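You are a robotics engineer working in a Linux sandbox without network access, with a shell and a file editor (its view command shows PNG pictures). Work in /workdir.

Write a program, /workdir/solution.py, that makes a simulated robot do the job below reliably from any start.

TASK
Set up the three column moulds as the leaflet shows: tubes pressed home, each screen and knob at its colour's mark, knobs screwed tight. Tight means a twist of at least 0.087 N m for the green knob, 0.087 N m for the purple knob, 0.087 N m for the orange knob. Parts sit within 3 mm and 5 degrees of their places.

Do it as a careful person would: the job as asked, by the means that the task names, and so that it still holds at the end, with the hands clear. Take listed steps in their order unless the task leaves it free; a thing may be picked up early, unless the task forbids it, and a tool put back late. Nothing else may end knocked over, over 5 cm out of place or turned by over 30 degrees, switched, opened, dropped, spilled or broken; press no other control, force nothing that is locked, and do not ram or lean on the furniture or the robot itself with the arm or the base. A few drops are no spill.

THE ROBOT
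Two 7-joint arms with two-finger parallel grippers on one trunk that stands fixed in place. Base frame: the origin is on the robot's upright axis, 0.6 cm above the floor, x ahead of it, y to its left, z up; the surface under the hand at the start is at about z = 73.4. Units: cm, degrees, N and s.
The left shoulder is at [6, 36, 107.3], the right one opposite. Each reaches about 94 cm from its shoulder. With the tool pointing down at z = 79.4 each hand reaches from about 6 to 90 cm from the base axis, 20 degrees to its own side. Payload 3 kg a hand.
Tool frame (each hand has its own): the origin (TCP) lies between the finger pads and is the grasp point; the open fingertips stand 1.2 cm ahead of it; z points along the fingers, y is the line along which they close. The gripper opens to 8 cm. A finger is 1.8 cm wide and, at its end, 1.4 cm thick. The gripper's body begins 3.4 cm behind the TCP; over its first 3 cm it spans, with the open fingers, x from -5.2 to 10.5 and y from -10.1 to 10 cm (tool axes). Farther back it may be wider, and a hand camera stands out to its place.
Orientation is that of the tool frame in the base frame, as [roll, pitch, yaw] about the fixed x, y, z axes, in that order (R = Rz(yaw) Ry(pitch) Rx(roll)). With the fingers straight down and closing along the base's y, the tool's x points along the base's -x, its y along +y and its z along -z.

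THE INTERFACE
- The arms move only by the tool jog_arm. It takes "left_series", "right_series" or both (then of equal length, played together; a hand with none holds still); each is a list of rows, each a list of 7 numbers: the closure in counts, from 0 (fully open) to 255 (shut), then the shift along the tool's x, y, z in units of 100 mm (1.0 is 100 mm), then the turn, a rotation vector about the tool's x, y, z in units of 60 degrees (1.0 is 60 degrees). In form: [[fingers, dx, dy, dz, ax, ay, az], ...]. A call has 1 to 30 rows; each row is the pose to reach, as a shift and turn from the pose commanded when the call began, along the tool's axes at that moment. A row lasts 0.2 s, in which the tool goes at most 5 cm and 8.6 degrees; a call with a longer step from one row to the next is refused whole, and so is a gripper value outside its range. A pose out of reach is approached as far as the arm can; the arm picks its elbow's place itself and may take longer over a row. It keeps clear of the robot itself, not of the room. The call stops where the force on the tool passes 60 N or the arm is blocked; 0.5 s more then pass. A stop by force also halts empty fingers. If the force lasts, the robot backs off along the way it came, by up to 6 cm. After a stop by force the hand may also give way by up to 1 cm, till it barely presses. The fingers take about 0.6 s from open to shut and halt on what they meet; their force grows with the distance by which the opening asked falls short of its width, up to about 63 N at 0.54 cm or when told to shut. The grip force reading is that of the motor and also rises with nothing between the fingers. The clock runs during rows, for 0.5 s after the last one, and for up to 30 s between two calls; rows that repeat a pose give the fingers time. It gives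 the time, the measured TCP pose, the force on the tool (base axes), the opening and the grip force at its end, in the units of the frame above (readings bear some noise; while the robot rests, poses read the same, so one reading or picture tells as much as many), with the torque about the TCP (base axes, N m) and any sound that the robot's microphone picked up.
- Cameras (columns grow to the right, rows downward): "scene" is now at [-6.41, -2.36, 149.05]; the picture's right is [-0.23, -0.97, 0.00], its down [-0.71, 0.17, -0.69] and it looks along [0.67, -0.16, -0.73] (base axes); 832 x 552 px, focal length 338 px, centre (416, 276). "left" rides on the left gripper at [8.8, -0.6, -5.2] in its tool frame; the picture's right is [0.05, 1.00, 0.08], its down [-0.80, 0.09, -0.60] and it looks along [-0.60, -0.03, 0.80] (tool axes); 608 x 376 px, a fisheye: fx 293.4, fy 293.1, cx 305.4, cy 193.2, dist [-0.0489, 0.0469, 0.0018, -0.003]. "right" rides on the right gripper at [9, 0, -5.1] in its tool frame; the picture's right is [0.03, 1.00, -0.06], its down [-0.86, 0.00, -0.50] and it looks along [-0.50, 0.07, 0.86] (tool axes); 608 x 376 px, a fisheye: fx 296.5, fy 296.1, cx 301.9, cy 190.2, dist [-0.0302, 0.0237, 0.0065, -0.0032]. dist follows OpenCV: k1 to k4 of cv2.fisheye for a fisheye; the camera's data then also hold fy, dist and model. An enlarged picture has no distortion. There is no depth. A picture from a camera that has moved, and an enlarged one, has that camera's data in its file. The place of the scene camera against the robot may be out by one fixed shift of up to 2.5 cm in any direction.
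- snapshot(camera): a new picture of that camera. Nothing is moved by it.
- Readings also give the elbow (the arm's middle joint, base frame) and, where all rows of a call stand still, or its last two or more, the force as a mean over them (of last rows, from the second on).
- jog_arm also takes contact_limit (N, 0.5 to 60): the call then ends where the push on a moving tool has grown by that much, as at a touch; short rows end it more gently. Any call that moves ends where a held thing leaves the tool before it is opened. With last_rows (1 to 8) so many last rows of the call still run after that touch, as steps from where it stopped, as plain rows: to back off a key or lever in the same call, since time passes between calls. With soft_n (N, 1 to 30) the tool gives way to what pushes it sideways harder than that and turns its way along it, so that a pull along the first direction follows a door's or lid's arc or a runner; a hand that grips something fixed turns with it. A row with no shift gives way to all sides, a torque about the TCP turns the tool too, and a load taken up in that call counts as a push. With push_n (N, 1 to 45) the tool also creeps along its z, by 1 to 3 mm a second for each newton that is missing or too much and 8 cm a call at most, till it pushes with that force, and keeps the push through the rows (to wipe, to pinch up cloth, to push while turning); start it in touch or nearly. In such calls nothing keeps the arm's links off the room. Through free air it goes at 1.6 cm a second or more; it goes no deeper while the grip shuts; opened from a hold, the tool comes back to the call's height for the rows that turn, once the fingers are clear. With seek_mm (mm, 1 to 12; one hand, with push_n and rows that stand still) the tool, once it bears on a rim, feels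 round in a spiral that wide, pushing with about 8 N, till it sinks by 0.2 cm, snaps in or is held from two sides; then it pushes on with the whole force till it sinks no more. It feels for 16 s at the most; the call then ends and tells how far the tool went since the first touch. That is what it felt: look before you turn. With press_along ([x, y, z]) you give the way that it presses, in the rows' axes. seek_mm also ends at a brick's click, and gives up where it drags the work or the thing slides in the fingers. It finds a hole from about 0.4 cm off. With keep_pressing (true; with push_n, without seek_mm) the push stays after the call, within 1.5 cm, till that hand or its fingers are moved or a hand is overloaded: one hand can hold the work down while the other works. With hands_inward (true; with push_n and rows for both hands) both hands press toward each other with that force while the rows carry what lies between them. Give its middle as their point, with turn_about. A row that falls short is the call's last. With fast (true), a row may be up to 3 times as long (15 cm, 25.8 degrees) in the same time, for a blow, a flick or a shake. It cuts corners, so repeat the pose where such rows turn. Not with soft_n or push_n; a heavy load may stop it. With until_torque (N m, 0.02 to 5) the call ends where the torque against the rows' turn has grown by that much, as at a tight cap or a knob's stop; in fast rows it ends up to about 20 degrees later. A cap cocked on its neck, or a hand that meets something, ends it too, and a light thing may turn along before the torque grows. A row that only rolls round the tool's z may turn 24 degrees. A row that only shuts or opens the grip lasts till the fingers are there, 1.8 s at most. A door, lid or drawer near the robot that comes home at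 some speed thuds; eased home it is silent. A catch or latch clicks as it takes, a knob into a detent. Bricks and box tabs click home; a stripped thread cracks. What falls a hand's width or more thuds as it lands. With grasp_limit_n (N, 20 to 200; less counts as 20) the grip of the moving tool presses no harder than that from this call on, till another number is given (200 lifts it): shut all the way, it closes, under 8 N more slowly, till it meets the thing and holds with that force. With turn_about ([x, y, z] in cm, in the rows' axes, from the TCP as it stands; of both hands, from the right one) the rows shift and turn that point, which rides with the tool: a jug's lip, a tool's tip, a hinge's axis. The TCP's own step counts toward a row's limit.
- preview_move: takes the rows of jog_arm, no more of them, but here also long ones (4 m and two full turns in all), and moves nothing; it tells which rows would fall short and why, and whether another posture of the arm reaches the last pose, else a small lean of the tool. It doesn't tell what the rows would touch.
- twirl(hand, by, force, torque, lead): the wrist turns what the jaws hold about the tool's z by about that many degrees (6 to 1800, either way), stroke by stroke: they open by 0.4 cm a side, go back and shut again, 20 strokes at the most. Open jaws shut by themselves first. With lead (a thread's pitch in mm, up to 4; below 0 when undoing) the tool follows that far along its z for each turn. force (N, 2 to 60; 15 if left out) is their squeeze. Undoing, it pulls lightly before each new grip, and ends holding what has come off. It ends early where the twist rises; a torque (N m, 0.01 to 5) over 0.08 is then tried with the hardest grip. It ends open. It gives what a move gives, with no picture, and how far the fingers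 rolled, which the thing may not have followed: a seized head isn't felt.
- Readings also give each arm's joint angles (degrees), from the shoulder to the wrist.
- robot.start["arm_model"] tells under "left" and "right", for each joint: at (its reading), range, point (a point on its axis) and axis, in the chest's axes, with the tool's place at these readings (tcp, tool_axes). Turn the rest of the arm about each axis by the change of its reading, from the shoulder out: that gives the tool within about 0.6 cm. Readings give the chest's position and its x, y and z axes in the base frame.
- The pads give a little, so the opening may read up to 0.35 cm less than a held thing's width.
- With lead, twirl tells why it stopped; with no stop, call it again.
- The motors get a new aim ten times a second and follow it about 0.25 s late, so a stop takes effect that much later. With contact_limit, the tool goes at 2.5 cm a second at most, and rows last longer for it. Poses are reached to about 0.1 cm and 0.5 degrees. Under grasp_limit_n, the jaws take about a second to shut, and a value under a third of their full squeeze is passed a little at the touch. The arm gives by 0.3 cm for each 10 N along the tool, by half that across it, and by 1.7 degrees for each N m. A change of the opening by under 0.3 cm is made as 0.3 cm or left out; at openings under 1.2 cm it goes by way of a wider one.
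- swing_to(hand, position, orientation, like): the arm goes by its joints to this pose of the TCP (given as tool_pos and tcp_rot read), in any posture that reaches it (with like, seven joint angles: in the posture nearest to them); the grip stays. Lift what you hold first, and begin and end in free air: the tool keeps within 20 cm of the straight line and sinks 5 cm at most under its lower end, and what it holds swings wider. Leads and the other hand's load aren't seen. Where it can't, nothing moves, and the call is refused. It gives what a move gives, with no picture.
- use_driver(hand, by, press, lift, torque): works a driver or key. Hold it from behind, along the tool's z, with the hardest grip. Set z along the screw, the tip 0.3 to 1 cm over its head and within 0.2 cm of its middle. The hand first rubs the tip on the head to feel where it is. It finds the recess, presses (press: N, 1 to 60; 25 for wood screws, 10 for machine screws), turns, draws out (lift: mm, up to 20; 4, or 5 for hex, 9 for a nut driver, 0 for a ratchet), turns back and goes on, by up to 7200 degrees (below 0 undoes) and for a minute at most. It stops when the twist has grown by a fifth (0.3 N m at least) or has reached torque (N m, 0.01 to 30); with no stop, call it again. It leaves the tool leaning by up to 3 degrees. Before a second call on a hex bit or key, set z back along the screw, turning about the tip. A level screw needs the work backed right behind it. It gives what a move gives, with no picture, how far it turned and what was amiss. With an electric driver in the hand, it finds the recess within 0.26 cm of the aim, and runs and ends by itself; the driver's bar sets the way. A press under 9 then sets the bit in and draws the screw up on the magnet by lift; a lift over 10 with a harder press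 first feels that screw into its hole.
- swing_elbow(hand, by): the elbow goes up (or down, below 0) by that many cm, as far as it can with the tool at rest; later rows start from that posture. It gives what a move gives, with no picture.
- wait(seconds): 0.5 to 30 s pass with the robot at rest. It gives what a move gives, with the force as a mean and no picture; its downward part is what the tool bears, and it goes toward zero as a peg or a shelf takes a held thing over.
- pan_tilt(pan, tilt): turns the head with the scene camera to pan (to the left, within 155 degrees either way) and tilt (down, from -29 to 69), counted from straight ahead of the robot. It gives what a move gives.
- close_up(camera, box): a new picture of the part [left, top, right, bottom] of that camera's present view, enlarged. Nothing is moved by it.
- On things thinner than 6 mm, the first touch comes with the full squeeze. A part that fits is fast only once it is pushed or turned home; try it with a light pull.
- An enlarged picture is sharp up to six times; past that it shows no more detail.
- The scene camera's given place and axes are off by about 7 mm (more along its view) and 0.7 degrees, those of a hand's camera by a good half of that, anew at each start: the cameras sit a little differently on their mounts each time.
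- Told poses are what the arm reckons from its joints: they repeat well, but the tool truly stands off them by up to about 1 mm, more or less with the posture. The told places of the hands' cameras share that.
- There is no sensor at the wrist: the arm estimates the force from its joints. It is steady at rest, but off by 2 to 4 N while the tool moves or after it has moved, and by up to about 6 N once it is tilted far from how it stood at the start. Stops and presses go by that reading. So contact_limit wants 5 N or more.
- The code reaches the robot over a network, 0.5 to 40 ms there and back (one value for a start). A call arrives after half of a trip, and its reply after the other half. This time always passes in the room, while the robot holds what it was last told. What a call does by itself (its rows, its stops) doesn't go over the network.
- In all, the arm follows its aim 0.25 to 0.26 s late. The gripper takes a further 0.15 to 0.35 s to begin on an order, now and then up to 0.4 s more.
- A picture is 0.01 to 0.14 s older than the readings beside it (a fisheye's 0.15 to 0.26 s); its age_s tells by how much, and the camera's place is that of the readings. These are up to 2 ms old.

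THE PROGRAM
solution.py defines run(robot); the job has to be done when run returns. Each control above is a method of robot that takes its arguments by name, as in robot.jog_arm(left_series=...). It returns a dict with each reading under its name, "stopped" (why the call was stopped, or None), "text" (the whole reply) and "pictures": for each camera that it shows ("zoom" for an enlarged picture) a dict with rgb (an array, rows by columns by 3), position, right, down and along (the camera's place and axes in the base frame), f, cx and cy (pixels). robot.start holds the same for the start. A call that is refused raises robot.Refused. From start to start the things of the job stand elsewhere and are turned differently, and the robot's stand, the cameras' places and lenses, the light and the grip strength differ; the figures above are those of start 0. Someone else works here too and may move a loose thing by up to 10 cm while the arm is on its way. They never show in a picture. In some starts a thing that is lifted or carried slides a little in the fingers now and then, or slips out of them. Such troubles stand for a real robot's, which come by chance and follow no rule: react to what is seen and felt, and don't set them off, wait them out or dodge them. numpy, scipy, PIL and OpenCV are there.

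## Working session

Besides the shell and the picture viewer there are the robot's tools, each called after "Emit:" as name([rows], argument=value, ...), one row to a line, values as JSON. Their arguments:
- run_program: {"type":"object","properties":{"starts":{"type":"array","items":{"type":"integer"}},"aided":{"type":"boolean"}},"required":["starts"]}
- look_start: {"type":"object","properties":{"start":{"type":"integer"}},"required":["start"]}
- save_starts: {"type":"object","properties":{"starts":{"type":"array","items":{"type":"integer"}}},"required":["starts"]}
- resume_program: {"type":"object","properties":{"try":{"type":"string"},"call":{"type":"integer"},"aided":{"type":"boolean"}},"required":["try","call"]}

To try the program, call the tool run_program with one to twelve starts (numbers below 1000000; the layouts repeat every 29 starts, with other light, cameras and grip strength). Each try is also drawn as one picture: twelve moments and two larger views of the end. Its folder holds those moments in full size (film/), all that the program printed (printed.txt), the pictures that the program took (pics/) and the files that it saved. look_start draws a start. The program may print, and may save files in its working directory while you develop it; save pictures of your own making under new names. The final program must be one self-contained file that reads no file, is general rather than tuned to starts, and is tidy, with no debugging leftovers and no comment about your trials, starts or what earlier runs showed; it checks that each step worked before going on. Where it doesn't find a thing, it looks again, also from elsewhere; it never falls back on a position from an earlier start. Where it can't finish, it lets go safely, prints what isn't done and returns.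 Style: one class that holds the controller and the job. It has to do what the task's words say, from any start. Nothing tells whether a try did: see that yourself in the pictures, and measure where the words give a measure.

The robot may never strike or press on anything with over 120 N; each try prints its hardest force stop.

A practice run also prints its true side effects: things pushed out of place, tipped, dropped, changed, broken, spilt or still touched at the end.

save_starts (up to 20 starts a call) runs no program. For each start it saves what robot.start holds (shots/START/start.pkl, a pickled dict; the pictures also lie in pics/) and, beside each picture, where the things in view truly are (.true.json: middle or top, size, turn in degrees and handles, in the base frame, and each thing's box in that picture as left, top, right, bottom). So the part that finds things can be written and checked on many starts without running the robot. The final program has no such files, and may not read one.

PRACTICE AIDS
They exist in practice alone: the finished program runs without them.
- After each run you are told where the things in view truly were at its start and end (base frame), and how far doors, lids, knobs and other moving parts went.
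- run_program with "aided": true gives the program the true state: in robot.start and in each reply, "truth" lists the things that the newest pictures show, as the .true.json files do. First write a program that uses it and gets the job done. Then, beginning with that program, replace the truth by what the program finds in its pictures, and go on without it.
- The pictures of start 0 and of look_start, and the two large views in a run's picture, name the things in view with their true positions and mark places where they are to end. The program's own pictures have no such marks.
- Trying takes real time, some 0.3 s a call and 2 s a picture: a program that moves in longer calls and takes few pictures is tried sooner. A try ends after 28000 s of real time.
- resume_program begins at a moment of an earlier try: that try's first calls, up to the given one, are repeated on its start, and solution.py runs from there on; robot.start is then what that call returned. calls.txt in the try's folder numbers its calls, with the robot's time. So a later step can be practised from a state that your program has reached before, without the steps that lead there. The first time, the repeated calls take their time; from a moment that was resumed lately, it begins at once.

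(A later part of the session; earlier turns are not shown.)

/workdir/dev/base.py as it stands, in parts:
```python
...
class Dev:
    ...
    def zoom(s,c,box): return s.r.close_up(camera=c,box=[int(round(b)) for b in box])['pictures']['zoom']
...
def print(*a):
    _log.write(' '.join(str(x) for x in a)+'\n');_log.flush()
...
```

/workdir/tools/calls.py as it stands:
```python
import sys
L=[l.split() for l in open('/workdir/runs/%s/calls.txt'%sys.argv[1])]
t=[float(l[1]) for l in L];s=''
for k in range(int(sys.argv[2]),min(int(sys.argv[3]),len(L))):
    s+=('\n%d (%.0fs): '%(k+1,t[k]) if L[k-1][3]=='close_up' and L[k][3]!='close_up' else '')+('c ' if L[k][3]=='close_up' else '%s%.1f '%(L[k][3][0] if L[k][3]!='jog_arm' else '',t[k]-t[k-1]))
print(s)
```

```bash
cd /workdir && cat src/c_plan.py src/z_dev.py; cat runs/040_start3002/printed.txt; python3 tools/calls.py 040_start3002 330 362
```

```text
def read_arm(start, hand):
    """The lengths of an arm and the range of its last joint."""
    model = start["arm_model"][hand]
    points, axis = np.array(model["point"]), np.array(model["tool_axes"][2])
    shoulder, elbow, wrist = points[0], points[3], points[4]
    return Record(shoulder=start["chest position"] + shoulder @ np.array(start["chest axes"]),
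                  side=np.sign(shoulder[1]), roll=np.array(model["range"][6]),
                  upper=np.linalg.norm(elbow - shoulder), fore=np.linalg.norm(wrist - elbow),
                  hand=(model["tcp"] - wrist) @ axis, offset=np.linalg.norm(np.cross(model["tcp"] - wrist, axis)),
                  crank=np.arccos(abs(unit(wrist - elbow) @ model["axis"][4])))


def posture(arm, tools):
    """The elbow-up posture for each tool pose: balls that enclose the forearm, and what is left of its ranges."""
    axis = tools[:, :3, 2]
    knuckle = tools[:, :3, 3] - arm.hand * axis
    heading, above = unit((knuckle - arm.shoulder) * (1, 1, 0)), UP
    for _ in range(4):
        across = unit(np.cross(axis, np.cross(heading + 0.3 * above, axis)))
        wrist = knuckle - arm.offset * across
        reach = np.linalg.norm(wrist - arm.shoulder, axis=1)
        line = unit(wrist - arm.shoulder)
        above = unit(UP - line * line[:, 2:])
        bend = np.arccos(np.clip((arm.fore ** 2 + reach ** 2 - arm.upper ** 2) / (2 * arm.fore * reach), -1, 1))
        heading = line * np.cos(bend + arm.crank)[:, None] - above * np.sin(bend + arm.crank)[:, None]
    hinge = np.cross(across, axis)
    twist = angle_between(hinge, np.cross(above, line))
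    flex = angle_between(heading, axis) * np.sign((heading * across).sum(1))
    roll = arm.side * np.degrees(np.arctan2(-(tools[:, :3, 0] * hinge).sum(1), -(tools[:, :3, 0] * across).sum(1)))
    roll = wrapped(roll - arm.roll.mean())
    stretch = arm.fore + arm.upper - reach
    slack = np.min([stretch - 0.5, 10 * (stretch - 0.18), reach - 30, (flex + 12 - twist / 2) / 8, (150 - flex) / 8,
                    (85 - twist) / 25, (np.ptp(arm.roll) / 2 - 12 - abs(roll)) / 8], axis=0)
    balls = [knuckle + step * axis for step in (-3, 3, 8)] + [wrist - step * heading for step in (0, 7, 14, 21, 28)]
    balls += [wrist - step * heading - 7.5 * arm.side * hinge for step in (2, 9, 16)]
    return Record(slack=slack, stretch=stretch, roll=-arm.side * roll, balls=np.stack(balls, 1))


def easy_angles(arm, tool):
    """Joint angles of a relaxed elbow-up posture that faces the tool's place."""
    x, y, _ = tool[:3, 3] - arm.shoulder
    bearing = float(np.degrees(np.arctan2(-arm.side * y, x)))
    return [0.6 * bearing, -10, 0.4 * bearing, 125, float(angle_between(tool[:3, 2], -UP)), 65, -20]


def within_reach(arm, tools):
    """The tool poses, drawn in where they would straighten the arm, since a straight elbow may lock."""
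    lack = np.maximum(0.12 - posture(arm, tools).stretch, 0)
    return frame(lack[:, None] * unit(arm.shoulder - tools[:, :3, 3])) @ tools


def pointing(position, azimuth, lean):
    """A tool pose with the fingers down, leaning toward the azimuth; the camera is on the opposite side."""
    return frame(position, np.multiply.outer(azimuth, UP)) @ frame(turn=np.multiply.outer(180.0 - lean, (0, 1, 0)))


def surface(kind, size):
    """Points that cover a part closely enough to keep the hand off it."""
    shape = scaled_shape(kind, size)
    rings = list(shape.rims) + [(radius, height) for radius, low, high in shape.walls
                                for height in np.arange(low + 1.5, high, 1.5)]
    return np.vstack([circle(radius, height, 12 if radius > 1 else 4) for radius, height in rings])


def finger_boxes(gap):
    return [((-0.9, low, back), (0.9, low + thickness, front))
            for thickness, back, front in ((1.8, -0.8, 1.2), (2.7, -3.4, -0.8))
            for low in (gap / 2, -gap / 2 - thickness)]


def part_boxes(kind, size):
    """Boxes in a part's own frame that enclose it."""
    shape = scaled_shape(kind, size)
    sections = [(shape.radius, 2.0), (0.3, shape.height)] if kind == "screen" else [(shape.radius, shape.height)]
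    return [((-radius, -radius, 0), (radius, radius, height)) for radius, height in sections]


def box_distance(poses, boxes, points):
    """For each pose, how far the boxes in its frame stay from the nearest of the points."""
    boxes = np.asarray(boxes, np.float32)
    nearest = np.full(len(poses), 9.0)
    for k in np.array_split(np.arange(len(poses)), len(poses) // 48 + 1):
        offsets = (points - poses[k, None, :3, 3]).astype(np.float32)
        near = ((offsets ** 2).sum(2) < (np.linalg.norm(abs(boxes).max((0, 1))) + 3) ** 2).any(0)
        x, y, z = np.einsum("npj,nji->inp", offsets[:, near], poses[k, :3, :3].astype(np.float32), optimize=True)
        for (cx, cy, cz), (hx, hy, hz) in zip(boxes.mean(1), np.ptp(boxes, axis=1) / 2):
            outside = np.maximum(np.maximum(abs(x - cx) - hx, abs(y - cy) - hy), abs(z - cz) - hz)
            nearest[k] = np.minimum(nearest[k], outside.min(1, initial=9.0))
    return nearest


def lowest(poses, boxes):
    corners = np.vstack([grid(*np.transpose(box)) for box in boxes])
    return (poses[:, 2, :3] @ corners.T).min(1) + poses[:, 2, 3]


def room(arm, tools, gap, obstacles, table):
    """What is left at each tool pose of the arm's ranges and of the margins to the obstacles; below 0 is too little."""
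    stance, fingers = posture(arm, tools), finger_boxes(gap)
    left = np.min([stance.slack, lowest(tools, HAND_BOXES) - table - 0.7, 50 * (lowest(tools, fingers) - table - 0.15),
                   stance.balls[..., 2].min(1) - table - ARM_RADIUS - 1], axis=0)
    k = left > -LAST_SQUEEZE
    if k.any():
        balls = cKDTree(obstacles).query(stance.balls[k], distance_upper_bound=12)[0].min(1)
        left[k] = np.min([left[k], balls - ARM_RADIUS - 1.5, box_distance(tools[k], HAND_BOXES, obstacles) - 1.0,
                          2 * (box_distance(tools[k], fingers, obstacles) - 0.4)], axis=0)
    left[~k] -= 5
    return left


def grasp_poses(grasps):
    """The tool poses in a part's frame for grasps, each given as (height, lean)."""
    return pointing(np.outer(grasps[:, 0], UP), 0 * grasps[:, 0], grasps[:, 1])


def grasps_for(kind, size):
    """The grasps at which a part stays clear of the gripper's body."""
    grasps = grid(np.array(STEPS[kind].grips) * size, sorted({sign * lean for lean in LEANS for sign in (-1, 1)}))
    return grasps[box_distance(grasp_poses(grasps), HAND_BOXES, surface(kind, size)) > 0.3]


def leave_top_free(kind, size, grasps):
    """At which of the grasps the other hand can take the part by its top, with the fingers crosswise."""
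    boxes = HAND_BOXES + finger_boxes(STEPS[kind].width * size) + finger_boxes(STEPS[kind].width * size + 2.2)
    points = np.vstack([grid(*np.linspace(*box, 7).T) for box in boxes])
    taker = pointing(STEPS[kind].grips[0] * size * UP, 90, 0)
    return box_distance(grasp_poses(grasps), boxes, apply(taker, points)) > 0.3


def stances(arm, pose, grasps, rises, gap, obstacles, table, steepest, squeeze=0.0):
    """Tool poses for a part at a pose, by grasp and by azimuth round its axis, with the room and cost of each."""
    x, y, _ = (pose[:3, 3] - arm.shoulder) @ pose[:3, :3]
    azimuths = np.arange(0, 360, AZIMUTH_STEP) + (np.degrees(np.arctan2(y, x)) if abs(pose[2, 2]) > 0.8 else 0)
    height, lean = np.repeat(grasps, len(azimuths), axis=0).T
    tools = pose @ pointing(np.outer(height, UP), np.tile(azimuths, len(grasps)), lean)
    tilt, shift = angle_between(tools[:, :3, 2], -UP), np.zeros(len(tools))
    # Near the end of the arm's reach or near the table, the tips of the pads take the part.
    if squeeze:
        inward = unit(np.cross(tools[:, :3, 1], np.cross((arm.shoulder - pose[:3, 3]) * (1, 1, 0), tools[:, :3, 1])))
        stretch, most = posture(arm, tools).stretch, np.interp(tilt, (25, 30, 45), (0, 0.65, 0.6 + gap / 5.5))
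        shift = np.clip(np.maximum(np.minimum(1.3 - stretch, 0.65), 0.2 - 1.1 * stretch), 0, most)
        tools[:, :3, 3] += shift[:, None] * inward
    tools[:, 2, 3] += np.clip(table + 0.3 - lowest(tools, finger_boxes(gap)), 0, 0.6)
    left = np.where((tilt < steepest) & (abs(tools[:, 2, 1]) < 0.3), 9.0, -9.0)
    for rise in rises:
        k = left > -squeeze
        if k.any():
            left[k] = np.minimum(left[k], room(arm, raised(tools[k], rise), gap, obstacles, table))
    cost = tilt / 12 + 1.5 * np.clip(1.5 - left, 0, 2) ** 2 + abs(posture(arm, tools).roll + 30 * arm.side) / 120
    cost = np.where(left > -squeeze, cost + 20 * np.maximum(-left, 0) + 10 * np.maximum(shift - 0.65, 0), np.inf)
    shape = (len(grasps), len(azimuths))
    return Record(tools=tools.reshape(*shape, 4, 4), room=left.reshape(shape), cost=cost.reshape(shape))


def straight(start, goal, step):
    """Poses at most a step apart on the straight way between two poses that are turned much alike."""
    shift, turn = goal[:3, 3] - start[:3, 3], turn_of(np.linalg.inv(start) @ goal)
    count = int(max(np.linalg.norm(shift) / step, np.linalg.norm(turn) / 6)) + 1
    share = np.arange(1, count + 1)[:, None] / count
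    return frame(share * shift) @ start @ frame(turn=share * turn)


def sweep(arm, start, goal):
    """Like `straight`, for any two poses: the hand rolls the way that its last joint allows."""
    ends = np.array([start, goal])
    leans = np.array([turn_onto(-UP, end[:3, 2]) for end in ends])
    level = frame(turn=-leans) @ ends
    yaw = np.diff(np.degrees(np.arctan2(level[:, 1, 0], level[:, 0, 0])))[0]
    x, y, _ = (ends[:, :3, 3] - arm.shoulder).T
    likely = np.diff(np.degrees(np.arctan2(y, x)) - posture(arm, ends).roll)[0]
    yaw = likely + wrapped(yaw - likely)
    shift = goal[:3, 3] - start[:3, 3]
    count = int(max(np.linalg.norm(shift) / 3.5, (abs(yaw) + np.linalg.norm(leans[1] - leans[0])) / 7)) + 1
    share = np.arange(1, count + 1)[:, None] / count
    level[0, :3, 3] = 0
    return (frame(start[:3, 3] + share * shift, leans[0] + share * (leans[1] - leans[0]))
            @ frame(turn=share * yaw * UP) @ level[0])


def route(arm, start, goal, gap, obstacles, table, load=None):
    """A short and clear way up, across and down between two tool poses, or None.

    A load, given as (its boxes, its pose in the tool frame), is carried low; an empty hand keeps above all parts.
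    """
    def drawn_in(pose, distance):
        return frame(distance * unit((arm.shoulder - pose[:3, 3]) * (1, 1, 0))) @ pose

    ends = np.array([start[:3, 3], goal[:3, 3]])
    floor = ends[:, 2].min() if load or np.ptp(ends[:, :2], axis=0).max() < 2 else table + 20
    detours = grid([0, 12], [0, 12], np.arange(floor, max(table + 40, floor + 1), 2.5))
    at_ends = np.clip(room(arm, np.array([start, goal]), gap, obstacles, table), -SQUEEZE, 0) - 0.02
    best = (-0.7, None)
    for first, last, level in detours[np.argsort(detours @ (1, 1, 2), kind="stable")]:
        leave, arrive = drawn_in(start, first), drawn_in(goal, last)
        over = [raised(pose, max(level - pose[2, 3], 0)) for pose in (leave, arrive)]
        legs = [(start, leave), (leave, over[0]), over, (over[1], arrive), (arrive, goal)]
        # Each corner is repeated, so that the arm does not cut it.
        path = np.vstack([np.vstack([sweep(arm, *leg) if leg is over else straight(*leg, 2.2), [leg[1]]])
                          for leg in legs if leg is over or not np.allclose(*leg)])
        left = room(arm, path, gap, obstacles, table)
        away = np.linalg.norm(path[:, None, :2, 3] - ends[:, :2], axis=2)
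        if load and left.min() > -1:
            k = np.convolve(away.min(1) > 0.1, np.ones(3))[1:-1] > 0
            left[k] = np.minimum(left[k], box_distance(path[k] @ load[1], load[0], obstacles) - 1.0)
        wanted = np.minimum((at_ends + away / 4).min(1), 1.0)
        merit = ((left - wanted) / (1 + np.maximum(wanted, 0))).min()
        if merit > 0:
            return path
        if merit > best[0] + 0.05:
            best = (merit, path)
    return best[1]


def first_roomy(moves):
    """The first move that needs no squeezing in; failing that, the first of all, or None."""
    first = None
    for move in moves:
        if move.room >= 0:
            return move
        first = first or move
    return first


def other_hand(hand):
    return "left" if hand == "right" else "right"


def next_kind(seat):
    return next((kind for kind in STEPS if kind not in seat.parts), None)


def fits(part, seat):
    return part.colour in (None, seat.colour)



    ncall = 0
    logfile = None

    def log(self, *a):
        if self.logfile is None:
            self.logfile = open('log.txt', 'w')
            np.set_printoptions(precision=2, suppress=True, linewidth=200)
        self.logfile.write('[%d %.0f] ' % (self.ncall, self.state['t']) + ' '.join(str(x) for x in a) + '\n')
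        self.logfile.flush()

    def log_call(self, control, reply):
        self.ncall += 1
        for l in reply['text'].split('\n'):
            if control in ('jog_arm', 'wait', 'swing_to') and not l.startswith(('left_', 'right_', 'chest', 'head', 't:', 'right joints', 'left joints')) and 'as much as was asked' not in l and 'stops so far' not in l and l.strip():
                self.log('   >', l[:260])

    def log_state(self, h, tag):
        st = self.state
        self.log('  ', tag, st[h + '_tool_pos'], 'F', st[h + '_ft_force'], 'M', st[h + '_wrist_torque'], 'gap', st[h + '_finger_gap'], 'q', [round(x) for x in st[h + '_joint angles']])

    def log_fit(self, tag, found, pose, pivot=None):
        R = np.eye(3) if pivot is None else pivot[:3, :3]
        near = min(self.seats, key=lambda s: np.linalg.norm(s.position[:2] - pose[:2, 3]))
        d = found.pose[:3, 3] - near.position
        self.log('  ', tag, 'sup %.2f vis %.2f' % (found.support, found.visible), 'd', (found.pose[:3, 3] - pose[:3, 3]) @ R,
                 'turn', turn_onto(pose[:3, 2], found.pose[:3, 2]) @ R, *(('seat', d / (1, 1, self.size)) if np.hypot(*d[:2]) < 2 and pivot is None else ()))

    def dump(self):
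        import pickle
        keep = {k: v for k, v in self.__dict__.items() if k not in ('robot', 'logfile', 'state', 'lenses') and not callable(v)}
        keep['lenses'] = {c: {k: (np.shape(v) if k == 'rgb' else v) for k, v in p.items()} for c, p in self.lenses.items()}
        keep['state'] = {k: v for k, v in self.state.items() if k != 'pictures'}
        pickle.dump(keep, open('state_%04d.pkl' % self.ncall, 'wb'))

    def log_move(self, m):
        def t(T, h):
            return '%s tilt %.0f roll %.0f' % (T[:3, 3], angle_between(T[:3, 2], -UP), posture(self.arms[h], T[None]).roll[0] + 45 * self.arms[h].side)
        self.dump()
        self.log('MOVE', m.part.kind, m.part.colour, m.picker + ('' if m.picker == m.placer else ' PASS %d' % m.lean), '->', m.seat.colour if m.seat else 'table', 'cost %.1f room %.2f' % (m.cost, m.room), t(m.pick, m.picker), '=>', t(m.place, m.placer))

    def log_calibration(self, seen, plate):
        self.log('CAL', len(seen), plate[:4], 'size %.4f' % plate[4], {c: np.r_[T[:3, 3], turn_of(T)] for c, T in self.corrections.items()})

    def log_survey(self, missing):
        self.log('SURVEY missing', missing, '; '.join('%s %s %s %.2f%s' % (p.colour or '', p.kind, p.pose[:2, 3].round(1), p.support, '' if p.pose[2, 2] > 0.9 else ' FALLEN %s' % p.pose[:3, 2]) for p in self.loose))
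Looking again: the guide slipped out of the fingers.
Looking again: the guide did not stay where it was put.
Looking again: the guide slipped out of the fingers.
Looking again: a guide is missing.
Looking again: a guide is missing.
Looking again: a guide is missing.
The green knob is tight, with a twist of about 0.19 N m.
The purple knob is tight, with a twist of about 0.22 N m.
Not done: the orange mould lacks its guide, knob.
1.3 w1.0 c 
334 (553s): 6.0 w1.0 c 
337 (555s): 1.1 1.0 3.7 1.0 0.9 1.6 1.5 3.7 w1.0 c 
347 (572s): 2.0 2.5 2.3 1.2 1.3 w1.0 c 
354 (581s): 1.1 0.9 1.3 3.2 3.0 c c c c 
```

```bash
cd /workdir && sed -n 334,356p runs/040_start3002/calls.txt | cut -c1-420; ls runs/040_start3002/ runs/040_start3002/pics | head -150 | tr '\n' ' '; cat dev/sheet.py
```

```text
334 553.1 s jog_arm
335 554.1 s wait
336 554.1 s close_up
337 555.2 s jog_arm
338 556.2 s jog_arm
339 559.9 s jog_arm
340 560.9 s jog_arm
341 561.8 s jog_arm
342 563.4 s jog_arm
343 564.9 s jog_arm
344 568.6 s jog_arm
345 569.6 s wait
346 569.6 s close_up
347 571.6 s jog_arm
348 574.1 s jog_arm
349 576.4 s jog_arm
350 577.6 s jog_arm
351 578.9 s jog_arm
352 579.9 s wait
353 579.9 s close_up
354 581.0 s jog_arm
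355 581.9 s jog_arm
356 583.2 s jog_arm
runs/040_start3002/: calls.txt film film.png pics printed.txt solution.py  runs/040_start3002/pics: 000_left.json 000_left.png 000_right.json 000_right.png 000_scene.json 000_scene.png 006_scene.json 006_scene.png 007_zoom.json 007_zoom.png 011_zoom.json 011_zoom.png 014_zoom.json 014_zoom.png 018_zoom.json 018_zoom.png 021_zoom.json 021_zoom.png 025_zoom.json 025_zoom.png 029_zoom.json 029_zoom.png 034_zoom.json 034_zoom.png 037_zoom.json 037_zoom.png 041_zoom.json 041_zoom.png 045_zoom.json 045_zoom.png 048_zoom.json 048_zoom.png 054_zoom.json 054_zoom.png 055_zoom.json 055_zoom.png 056_zoom.json 056_zoom.png 057_zoom.json 057_zoom.png 058_zoom.json 058_zoom.png 059_zoom.json 059_zoom.png 060_zoom.json 060_zoom.png 061_zoom.json 061_zoom.png 062_zoom.json 062_zoom.png 063_zoom.json 063_zoom.png 070_zoom.json 070_zoom.png 086_zoom.json 086_zoom.png 087_zoom.json 087_zoom.png 088_zoom.json 088_zoom.png 089_zoom.json 089_zoom.png 090_zoom.json 090_zoom.png 091_zoom.json 091_zoom.png 092_zoom.json 092_zoom.png 093_zoom.json 093_zoom.png 098_zoom.json 098_zoom.png 110_zoom.json 110_zoom.png 118_zoom.json 118_zoom.png 122_zoom.json 122_zoom.png 132_zoom.json 132_zoom.png 140_zoom.json 140_zoom.png 144_zoom.json 144_zoom.png 154_zoom.json 154_zoom.png 162_zoom.json 162_zoom.png 166_zoom.json 166_zoom.png 177_zoom.json 177_zoom.png 193_zoom.json 193_zoom.png 199_zoom.json 199_zoom.png 210_zoom.json 210_zoom.png 216_zoom.json 216_zoom.png 223_zoom.json 223_zoom.png 233_zoom.json 233_zoom.png 246_zoom.json 246_zoom.png 251_zoom.json 251_zoom.png 262_zoom.json 262_zoom.png 269_zoom.json 269_zoom.png 276_zoom.json 276_zoom.png 286_zoom.json 286_zoom.png 301_zoom.json 301_zoom.png 304_zoom.json 304_zoom.png 314_zoom.json 314_zoom.png 321_zoom.json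 321_zoom.png 331_zoom.json 331_zoom.png 334_zoom.json 334_zoom.png 345_zoom.json 345_zoom.png 354_zoom.json 354_zoom.png 357_zoom.json 357_zoom.png 365_zoom.json 365_zoom.png 373_zoom.json 373_zoom.png 377_zoom.json 377_zoom.png 387_zoom.json """sheet.py run call call ... : those close-ups side by side"""
from util import *
z=zooms('/workdir/runs/'+sys.argv[1]);ims=[]
for c in map(int,sys.argv[2:]):
    im=Image.open(z[c]).convert('RGB');im.thumbnail((480,360));b=np.zeros((360,480,3),np.uint8);a=np.array(im);b[:a.shape[0],:a.shape[1]]=a;cv2.putText(b,str(c),(3,18),0,.6,(255,0,0),2);ims.append(b)
while len(ims)%3: ims.append(ims[0]*0)
Image.fromarray(np.vstack([np.hstack(ims[k:k+3]) for k in range(0,len(ims),3)])).save('/tmp/m.png')
```

```bash
cd /workdir && cat > /tmp/peek2.py <<'EOF'
def run(robot):
    print("\n".join(l for l in robot.start["text"].splitlines() if not l.startswith(("left", "chest", "head"))))
    robot.wait(seconds=0.5)
    robot.close_up(camera="right", box=[200, 100, 400, 300])
    robot.close_up(camera="scene", box=[330, 170, 500, 310])
EOF
cp /tmp/peek2.py solution.py
```

```text
(no output)
```

Emit:
resume_program(try="040_start3002", call=349)

```text
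start 3002: the program ran to its end; ended at 578 s after 3 calls; force stops 0; side effects: cm guide0 is still touched; picture: runs/044_start3002/film.png
truly, at the start (base frame, cm): end cup middle [63.9, 5.6, 76.1], turned -68.0 degrees; green screen middle [66.9, -55.6, 82.6], turned -95.0 degrees; centring guide middle [57.4, -30.0, 75.8], turned -122.0 degrees; end cup middle [74.8, 1.5, 76.1], turned -103.0 degrees; purple screen middle [89.6, -41.1, 82.6], turned -140.0 degrees; centring guide middle [86.8, 2.6, 75.8], turned -145.0 degrees; end cup middle [70.2, -44.5, 76.1], turned -68.0 degrees; orange screen middle [60.6, -52.1, 82.6], turned -122.0 degrees; centring guide middle [82.1, -41.5, 75.8], turned -83.0 degrees; clear tube middle [63.2, 18.7, 80.2], turned -92.0 degrees; green knob middle [66.9, -21.3, 76.0], turned -91.0 degrees; clear tube middle [71.8, 22.6, 80.2], turned -128.0 degrees; purple knob middle [56.0, -22.8, 76.0], turned -119.0 degrees; clear tube middle [81.4, 19.3, 80.2], turned -90.0 degrees; orange knob middle [63.2, -16.9, 76.0], turned -90.0 degrees
truly, at the end (base frame, cm): end cup middle [78.0, -27.2, 77.6], turned -125.0 degrees; green screen middle [78.6, -8.5, 84.5], turned -57.0 degrees; centring guide middle [78.7, -8.5, 88.5], turned -131.0 degrees; end cup middle [78.7, -8.5, 77.6], turned -125.0 degrees; purple screen middle [78.3, -17.9, 84.5], turned -107.0 degrees; centring guide middle [65.1, 0.4, 75.8], turned -133.0 degrees; end cup middle [78.4, -17.9, 77.6], turned -54.0 degrees; orange screen middle [77.9, -27.2, 84.5], turned -99.0 degrees; centring guide middle [82.1, -41.5, 75.8], turned -83.0 degrees; clear tube middle [78.7, -8.5, 82.2], turned -115.0 degrees; green knob middle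 [66.9, -21.3, 76.0], turned -91.0 degrees; clear tube middle [78.4, -17.9, 82.2], turned -169.0 degrees; purple knob middle [56.0, -22.8, 76.0], turned -119.0 degrees; clear tube middle [78.0, -27.2, 82.2], turned -139.0 degrees; orange knob middle [63.2, -16.9, 76.0], turned -90.0 degrees; leaflet middle [104.6, -6.4, 88.9], turned -96.0 degrees
t: 576.4
right_tool_pos: [78.67, -8.59, 89.04]
right_tcp_rot: [180.0, 0.5, -144.2]
right_ft_force: [-0.6, -1.9, 0.8]
right_wrist_torque: [0.28, 0.08, -0.02]
right_finger_gap: 5.27
right_grip_force: 39.2
right_joint angles: [13.8, 55.2, 11.5, 61.0, -10.3, 64.3, -11.0]
right_elbow: [35.28, -27.09, 118.7]
right joints allow a turn about the tool's z of: [140.0, -210.0]
```

```bash
cd /workdir && ls runs/044_start3002/pics | tail -5 && python3 - <<'EOF'
from PIL import Image
import glob
fs=sorted(glob.glob('/workdir/runs/044_start3002/pics/*zoom.png'))[-2:]
ims=[Image.open(f).convert('RGB') for f in fs]
W=sum(i.width for i in ims);H=max(i.height for i in ims)
o=Image.new('RGB',(W,H));x=0
for i in ims:o.paste(i,(x,0));x+=i.width
o.save('/tmp/m.png');print(fs,o.size)
EOF
```

```text
394_zoom.json
394_zoom.png
395_zoom.json
395_zoom.png
['/workdir/runs/044_start3002/pics/394_zoom.png', '/workdir/runs/044_start3002/pics/395_zoom.png'] (1440, 608)
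```

View /tmp/m.png

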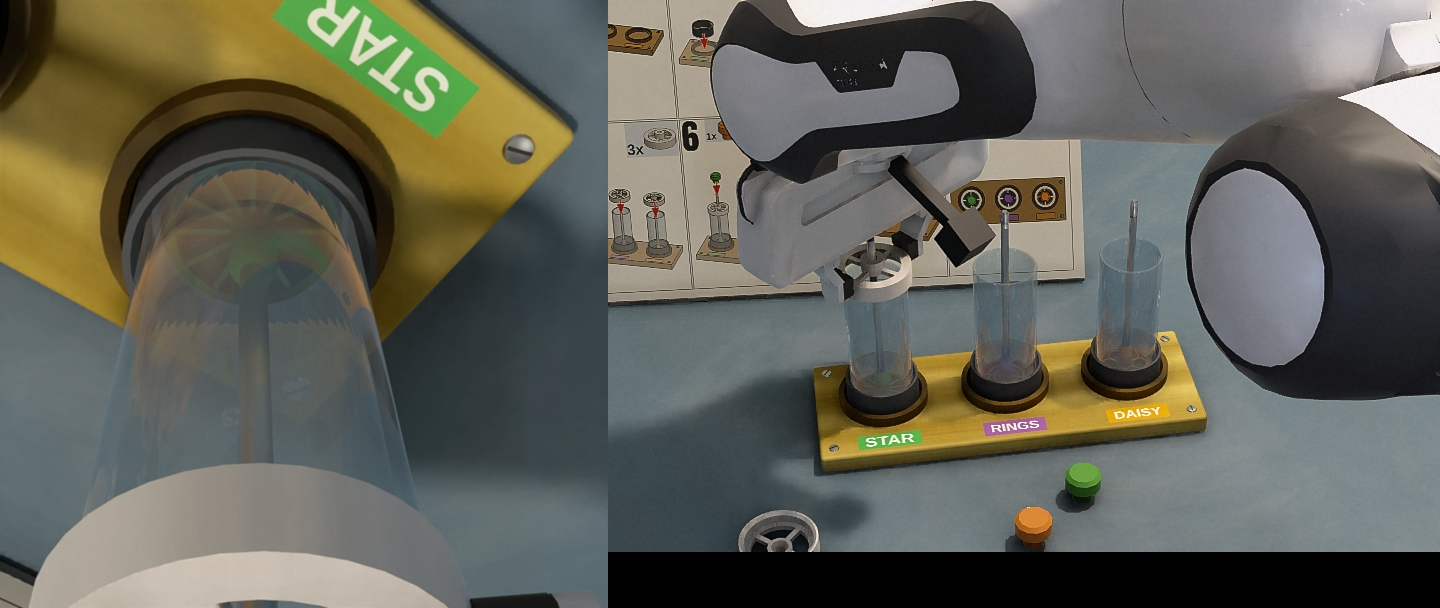

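Emit:
resume_program(try="040_start3002", call=350)

```text
start 3002: the program ran to its end; ended at 579 s after 3 calls; force stops 0; side effects: the hand isn't clear of cm guide0; picture: runs/045_start3002/film.png
truly, at the start (base frame, cm): end cup middle [63.9, 5.6, 76.1], turned -68.0 degrees; green screen middle [66.9, -55.6, 82.6], turned -95.0 degrees; centring guide middle [57.4, -30.0, 75.8], turned -122.0 degrees; end cup middle [74.8, 1.5, 76.1], turned -103.0 degrees; purple screen middle [89.6, -41.1, 82.6], turned -140.0 degrees; centring guide middle [86.8, 2.6, 75.8], turned -145.0 degrees; end cup middle [70.2, -44.5, 76.1], turned -68.0 degrees; orange screen middle [60.6, -52.1, 82.6], turned -122.0 degrees; centring guide middle [82.1, -41.5, 75.8], turned -83.0 degrees; clear tube middle [63.2, 18.7, 80.2], turned -92.0 degrees; green knob middle [66.9, -21.3, 76.0], turned -91.0 degrees; clear tube middle [71.8, 22.6, 80.2], turned -128.0 degrees; purple knob middle [56.0, -22.8, 76.0], turned -119.0 degrees; clear tube middle [81.4, 19.3, 80.2], turned -90.0 degrees; orange knob middle [63.2, -16.9, 76.0], turned -90.0 degrees
truly, at the end (base frame, cm): end cup middle [78.0, -27.2, 77.6], turned -125.0 degrees; green screen middle [79.0, -8.9, 84.6], turned -58.0 degrees; centring guide middle [79.1, -9.1, 88.5], turned -132.0 degrees; end cup middle [78.7, -8.5, 77.6], turned -125.0 degrees; purple screen middle [78.3, -17.9, 84.5], turned -107.0 degrees; centring guide middle [65.1, 0.4, 75.8], turned -133.0 degrees; end cup middle [78.4, -17.9, 77.6], turned -54.0 degrees; orange screen middle [77.9, -27.2, 84.5], turned -99.0 degrees; clear tube middle [78.7, -8.5, 82.2], turned -115.0 degrees; green knob middle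 [66.9, -21.3, 76.0], turned -91.0 degrees; clear tube middle [78.4, -17.9, 82.2], turned -169.0 degrees; purple knob middle [56.0, -22.8, 76.0], turned -119.0 degrees; clear tube middle [78.0, -27.2, 82.2], turned -139.0 degrees; orange knob middle [63.2, -16.9, 76.0], turned -90.0 degrees; leaflet middle [104.6, -6.4, 88.9], turned -96.0 degrees
t: 577.6
right_tool_pos: [78.7, -8.58, 89.02]
right_tcp_rot: [-180.0, 0.5, -144.2]
right_ft_force: [-0.5, -2.1, 0.7]
right_mean force: [-0.58, -1.89, 0.82]
right_wrist_torque: [0.31, 0.06, 0.04]
right_finger_gap: 6.77
right_grip_force: 0.0
right_joint angles: [13.8, 55.2, 11.5, 61.0, -10.3, 64.3, -11.0]
right_elbow: [35.3, -27.1, 118.69]
right joints allow a turn about the tool's z of: [140.0, -210.0]
```

```bash
cd /workdir && cat > /tmp/two.py <<'EOF'
from PIL import Image
import glob,sys
fs=sorted(glob.glob('/workdir/runs/%s/pics/*zoom.png'%sys.argv[1]))[-2:]
ims=[Image.open(f).convert('RGB') for f in fs]
W=sum(i.width for i in ims);H=max(i.height for i in ims)
o=Image.new('RGB',(W,H));x=0
for i in ims:o.paste(i,(x,0));x+=i.width
o.save('/tmp/m.png');print(fs,o.size)
EOF
python3 /tmp/two.py 045_start3002
```

```text
['/workdir/runs/045_start3002/pics/396_zoom.png', '/workdir/runs/045_start3002/pics/397_zoom.png'] (1440, 608)
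```

View /tmp/m.png

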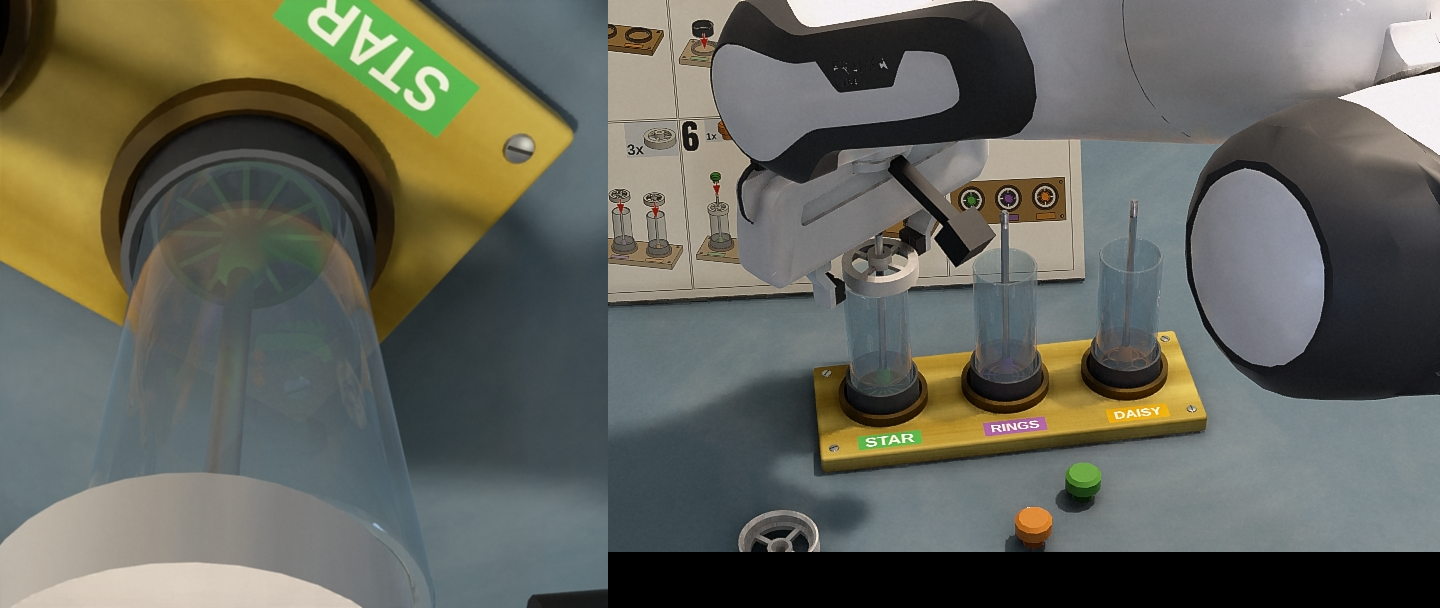

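```bash
cd /workdir
grep -h -A6 "MOVE guide" runs/037_*/log.txt runs/033_*/log.txt | grep gripped | awk '{for(i=1;i<=NF;i++){if($i=="gripped")w=$(i+1); if($i=="gap")g=$(i+1)} printf "%.2f ", g-w}'; echo
grep -l "did not stay" runs/0[1-4]*/printed.txt | xargs grep -H "did not stay" | cut -c1-120
cat > solution.py <<'EOF'
def run(robot):
    def jog(rows, **k):
        r = robot.jog_arm(right_series=rows, **k)
        print(r["t"], r["right_tool_pos"], r["right_ft_force"], r["right_finger_gap"], r["stopped"])
        for t in r.get("truth") or []:
            if "guide" in str(t): print("   ", str(t)[:150])
    def see():
        r = robot.close_up(camera="scene", box=[365, 200, 410, 245])
        for t in r.get("truth") or []:
            if "guide" in str(t): print("   ", str(t)[:150])
    see()
    jog([[255,0,0,0,0,0,0]], grasp_limit_n=20)
    see()
    jog([[40,0,0,0,0,0,0]])
    see()
EOF
```

```text
-0.19 -0.19 -0.11 -0.13 -0.10 -0.10 -0.19 -0.17 -0.17 -0.17 -0.18 -0.14 -0.10 -0.16 -0.16 -0.11 -0.13 -0.16 -0.16 -0.12 -0.12 -0.12 -0.19 -0.17 -0.17 -0.10 -0.10 -0.13 -0.17 -0.17 -0.15 -0.18 -0.18 -0.09 -0.11 -0.14 -0.14 -0.18 -0.15 -0.11 -0.11 -0.14 -0.11 -0.11 -0.11 -0.11 -0.11 -0.21 -0.21 -0.13 -0.11 -0.11 -0.20 -0.11 -0.10 -0.13 -0.17 -0.12 -0.12 -0.15 -0.12 -0.12 -0.12 -0.12 -0.13 -0.17 -0.11 -0.08 -0.09 -0.09 -0.16 -0.19 -0.19 -0.19 -0.12 -0.14 -0.14 -0.12 -0.13 -0.11 -0.14 
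runs/015_start1/printed.txt:Looking again: the guide did not stay where it was put.
runs/015_start1/printed.txt:Looking again: the guide did not stay where it was put.
runs/015_start17/printed.txt:Looking again: the screen did not stay where it was put.
runs/015_start7/printed.txt:Looking again: the tube did not stay where it was put.
runs/015_start7/printed.txt:Looking again: the tube did not stay where it was put.
runs/015_start7/printed.txt:Looking again: the tube did not stay where it was put.
runs/017_start3/printed.txt:Looking again: the tube did not stay where it was put.
runs/027_start0/printed.txt:Looking again: the knob did not stay where it was put.
runs/028_start46/printed.txt:Looking again: the knob did not stay where it was put.
runs/040_start3002/printed.txt:Looking again: the guide did not stay where it was put.
```

Emit:
resume_program(try="040_start3002", call=350, aided=true)

```text
start 3002: the program ran to its end; ended at 580 s after 5 calls; force stops 0; side effects: the hand isn't clear of cm guide0; picture: runs/046_start3002/film.png
truly, at the start (base frame, cm): end cup middle [63.9, 5.6, 76.1], turned -68.0 degrees; green screen middle [66.9, -55.6, 82.6], turned -95.0 degrees; centring guide middle [57.4, -30.0, 75.8], turned -122.0 degrees; end cup middle [74.8, 1.5, 76.1], turned -103.0 degrees; purple screen middle [89.6, -41.1, 82.6], turned -140.0 degrees; centring guide middle [86.8, 2.6, 75.8], turned -145.0 degrees; end cup middle [70.2, -44.5, 76.1], turned -68.0 degrees; orange screen middle [60.6, -52.1, 82.6], turned -122.0 degrees; centring guide middle [82.1, -41.5, 75.8], turned -83.0 degrees; clear tube middle [63.2, 18.7, 80.2], turned -92.0 degrees; green knob middle [66.9, -21.3, 76.0], turned -91.0 degrees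; clear tube middle [71.8, 22.6, 80.2], turned -128.0 degrees; purple knob middle [56.0, -22.8, 76.0], turned -119.0 degrees; clear tube middle [81.4, 19.3, 80.2], turned -90.0 degrees; orange knob middle [63.2, -16.9, 76.0], turned -90.0 degrees
truly, at the end (base frame, cm): end cup middle [78.0, -27.2, 77.6], turned -125.0 degrees; green screen middle [79.0, -8.9, 84.6], turned -57.0 degrees; centring guide middle [79.1, -9.1, 88.6], turned -132.0 degrees; end cup middle [78.8, -8.6, 77.6], turned -125.0 degrees; purple screen middle [78.3, -17.9, 84.5], turned -107.0 degrees; centring guide middle [65.1, 0.4, 75.8], turned -133.0 degrees; end cup middle [78.4, -17.9, 77.6], turned -54.0 degrees; orange screen middle [77.9, -27.2, 84.5], turned -99.0 degrees; clear tube middle [78.8, -8.7, 82.3], turned -115.0 degrees; green knob middle [66.9, -21.3, 76.0], turned -91.0 degrees; clear tube middle [78.4, -17.9, 82.2], turned -169.0 degrees; purple knob middle [56.0, -22.8, 76.0], turned -119.0 degrees; clear tube middle [78.0, -27.2, 82.2], turned -139.0 degrees; orange knob middle [63.2, -16.9, 76.0], turned -90.0 degrees; leaflet middle [104.6, -6.4, 88.9], turned -96.0 degrees
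    {'name': 'centring guide', 'centre': [79.2, -9.1, 88.5], 'size': [5.4, 5.4, 1.9], 'yaw': -132.0, 'tilt': 1, 'foot_top_z': [87.5, 89.5]}
    {'name': 'centring guide', 'centre': [65.1, 0.4, 75.8], 'size': [5.4, 5.4, 1.9], 'yaw': -133.0, 'tilt': 180, 'foot_top_z': [74.8, 76.7]}
    {'name': 'centring guide', 'centre': [82.1, -41.5, 75.8], 'size': [5.4, 5.4, 1.9], 'yaw': -83.0, 'tilt': 0, 'foot_top_z': [74.8, 76.7]}
579.1 [78.71, -8.58, 89.01] [-0.4, -2.0, 0.7] 5.3 None
    {'name': 'centring guide', 'centre': [78.7, -8.5, 88.5], 'size': [5.4, 5.4, 1.9], 'yaw': -132.0, 'tilt': 0, 'foot_top_z': [87.5, 89.4]}
    {'name': 'centring guide', 'centre': [65.1, 0.4, 75.8], 'size': [5.4, 5.4, 1.9], 'yaw': -133.0, 'tilt': 180, 'foot_top_z': [74.8, 76.7]}
    {'name': 'centring guide', 'centre': [82.1, -41.5, 75.8], 'size': [5.4, 5.4, 1.9], 'yaw': -83.0, 'tilt': 0, 'foot_top_z': [74.8, 76.7]}
    {'name': 'centring guide', 'centre': [78.7, -8.5, 88.5], 'size': [5.4, 5.4, 1.9], 'yaw': -132.0, 'tilt': 0, 'foot_top_z': [87.5, 89.4]}
    {'name': 'centring guide', 'centre': [65.1, 0.4, 75.8], 'size': [5.4, 5.4, 1.9], 'yaw': -133.0, 'tilt': 180, 'foot_top_z': [74.8, 76.7]}
    {'name': 'centring guide', 'centre': [82.1, -41.5, 75.8], 'size': [5.4, 5.4, 1.9], 'yaw': -83.0, 'tilt': 0, 'foot_top_z': [74.8, 76.7]}
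580.3 [78.7, -8.58, 89.02] [-0.6, -1.7, 0.8] 6.7 None
    {'name': 'centring guide', 'centre': [79.1, -9.1, 88.6], 'size': [5.4, 5.4, 1.9], 'yaw': -132.0, 'tilt': 2, 'foot_top_z': [87.5, 89.6]}
    {'name': 'centring guide', 'centre': [65.1, 0.4, 75.8], 'size': [5.4, 5.4, 1.9], 'yaw': -133.0, 'tilt': 180, 'foot_top_z': [74.8, 76.7]}
    {'name': 'centring guide', 'centre': [82.1, -41.5, 75.8], 'size': [5.4, 5.4, 1.9], 'yaw': -83.0, 'tilt': 0, 'foot_top_z': [74.8, 76.7]}
    {'name': 'centring guide', 'centre': [79.1, -9.1, 88.6], 'size': [5.4, 5.4, 1.9], 'yaw': -132.0, 'tilt': 2, 'foot_top_z': [87.5, 89.6]}
    {'name': 'centring guide', 'centre': [65.1, 0.4, 75.8], 'size': [5.4, 5.4, 1.9], 'yaw': -133.0, 'tilt': 180, 'foot_top_z': [74.8, 76.7]}
    {'name': 'centring guide', 'centre': [82.1, -41.5, 75.8], 'size': [5.4, 5.4, 1.9], 'yaw': -83.0, 'tilt': 0, 'foot_top_z': [74.8, 76.7]}
```

```bash
cd /workdir && python3 /tmp/two.py 046_start3002
```

```text
['/workdir/runs/046_start3002/pics/397_zoom.png', '/workdir/runs/046_start3002/pics/399_zoom.png'] (1664, 552)
```

View /tmp/m.png

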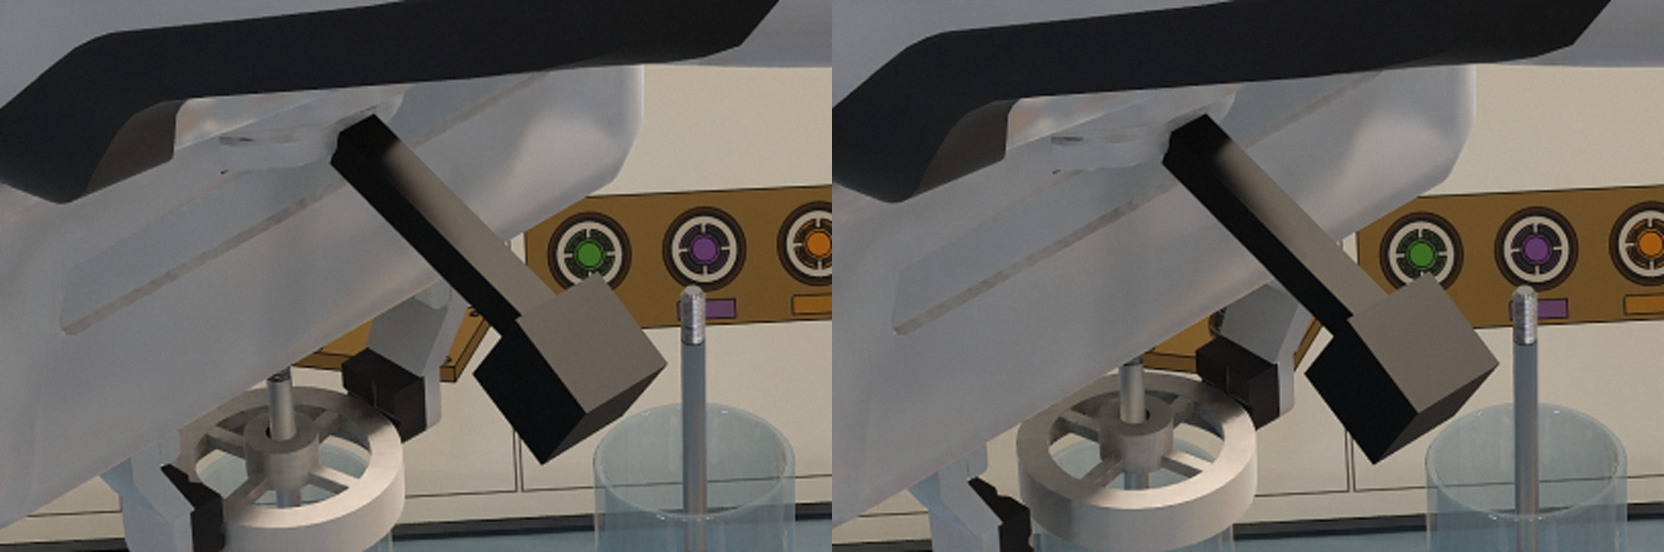

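```bash
cd /workdir && cat > /tmp/shake.py <<'EOF'
def run(robot):
    def jog(rows, **k):
        r = robot.jog_arm(right_series=[[40,*row] for row in rows], **k)
        print(r["t"], r["right_tool_pos"], r["right_ft_force"], r["right_finger_gap"], r["stopped"])
    def see(tag):
        r = robot.close_up(camera="scene", box=[365, 200, 410, 255])
        t=[t for t in r["truth"] if "guide" in t["name"]][0]
        print("   ", tag, t["centre"], t["tilt"], t["yaw"])
    for tag, rows, k in TESTS:
        jog(rows, **k); see(tag)
EOF
(cat /tmp/shake.py; cat <<'EOF'
Z=[0]*6
TESTS=[("roll",[[0,0,0,0,0,.25],[0,0,0,0,0,0],[0,0,0,0,0,-.25],Z,Z],{}),
("up",[[0,0,-.15,0,0,0],[0,0,-.15,0,0,0]],{}),
("pitch",[[0,0,0,0,.13,0],[0,0,0,0,.26,0],[0,0,0,0,.13,0],Z,[0,0,0,0,-.13,0],[0,0,0,0,-.26,0],[0,0,0,0,-.13,0],Z],{}),
("down",[[0,0,.15,0,0,0],[0,0,.15,0,0,0]],{}),
]
EOF
) > solution.py
```

```text
(no output)
```

Emit:
resume_program(try="040_start3002", call=350, aided=true)

```text
start 3002: the program ran to its end; ended at 582 s after 8 calls; force stops 0; side effects: the hand isn't clear of cm guide0; picture: runs/047_start3002/film.png
truly, at the start (base frame, cm): end cup middle [63.9, 5.6, 76.1], turned -68.0 degrees; green screen middle [66.9, -55.6, 82.6], turned -95.0 degrees; centring guide middle [57.4, -30.0, 75.8], turned -122.0 degrees; end cup middle [74.8, 1.5, 76.1], turned -103.0 degrees; purple screen middle [89.6, -41.1, 82.6], turned -140.0 degrees; centring guide middle [86.8, 2.6, 75.8], turned -145.0 degrees; end cup middle [70.2, -44.5, 76.1], turned -68.0 degrees; orange screen middle [60.6, -52.1, 82.6], turned -122.0 degrees; centring guide middle [82.1, -41.5, 75.8], turned -83.0 degrees; clear tube middle [63.2, 18.7, 80.2], turned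 -92.0 degrees; green knob middle [66.9, -21.3, 76.0], turned -91.0 degrees; clear tube middle [71.8, 22.6, 80.2], turned -128.0 degrees; purple knob middle [56.0, -22.8, 76.0], turned -119.0 degrees; clear tube middle [81.4, 19.3, 80.2], turned -90.0 degrees; orange knob middle [63.2, -16.9, 76.0], turned -90.0 degrees
truly, at the end (base frame, cm): end cup middle [78.0, -27.2, 77.6], turned -125.0 degrees; green screen middle [78.7, -8.6, 84.5], turned -58.0 degrees; centring guide middle [78.7, -8.5, 87.7], turned -125.0 degrees; end cup middle [78.7, -8.5, 77.6], turned -125.0 degrees; purple screen middle [78.3, -17.9, 84.5], turned -107.0 degrees; centring guide middle [65.1, 0.4, 75.8], turned -133.0 degrees; end cup middle [78.4, -17.9, 77.6], turned -54.0 degrees; orange screen middle [77.9, -27.2, 84.5], turned -99.0 degrees; centring guide middle [82.1, -41.5, 75.8], turned -83.0 degrees; clear tube middle [78.7, -8.5, 82.2], turned -115.0 degrees; green knob middle [66.9, -21.3, 76.0], turned -91.0 degrees; clear tube middle [78.4, -17.9, 82.2], turned -169.0 degrees; purple knob middle [56.0, -22.8, 76.0], turned -119.0 degrees; clear tube middle [78.0, -27.2, 82.2], turned -139.0 degrees; orange knob middle [63.2, -16.9, 76.0], turned -90.0 degrees; leaflet middle [104.6, -6.4, 88.9], turned -96.0 degrees
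579.1 [78.67, -8.58, 88.98] [-1.1, -1.5, -0.1] 6.77 None
    roll [78.7, -8.5, 87.7] 0 -125.0
580.1 [78.63, -8.61, 90.47] [0.3, 0.0, -1.1] 6.77 None
    up [78.7, -8.5, 87.7] 0 -125.0
581.1 [78.64, -8.59, 90.51] [1.3, -0.3, 0.8] 6.77 None
    pitch [78.7, -8.5, 87.7] 0 -125.0
582.1 [78.42, -8.74, 89.06] [-0.5, -0.3, -1.2] 6.77 None
    down [78.7, -8.5, 87.7] 0 -125.0
```

```bash
cd /workdir; (cat /tmp/shake.py; cat <<'EOF'
Z=[0]*6
def R(a): return [0,0,0,0,0,a/60]
TESTS=[("roll%d"%a,[R(a),R(a),R(-a),R(-a),Z],{}) for a in (2,4,6,8,12)]
EOF
) > solution.py
```

```text
(no output)
```

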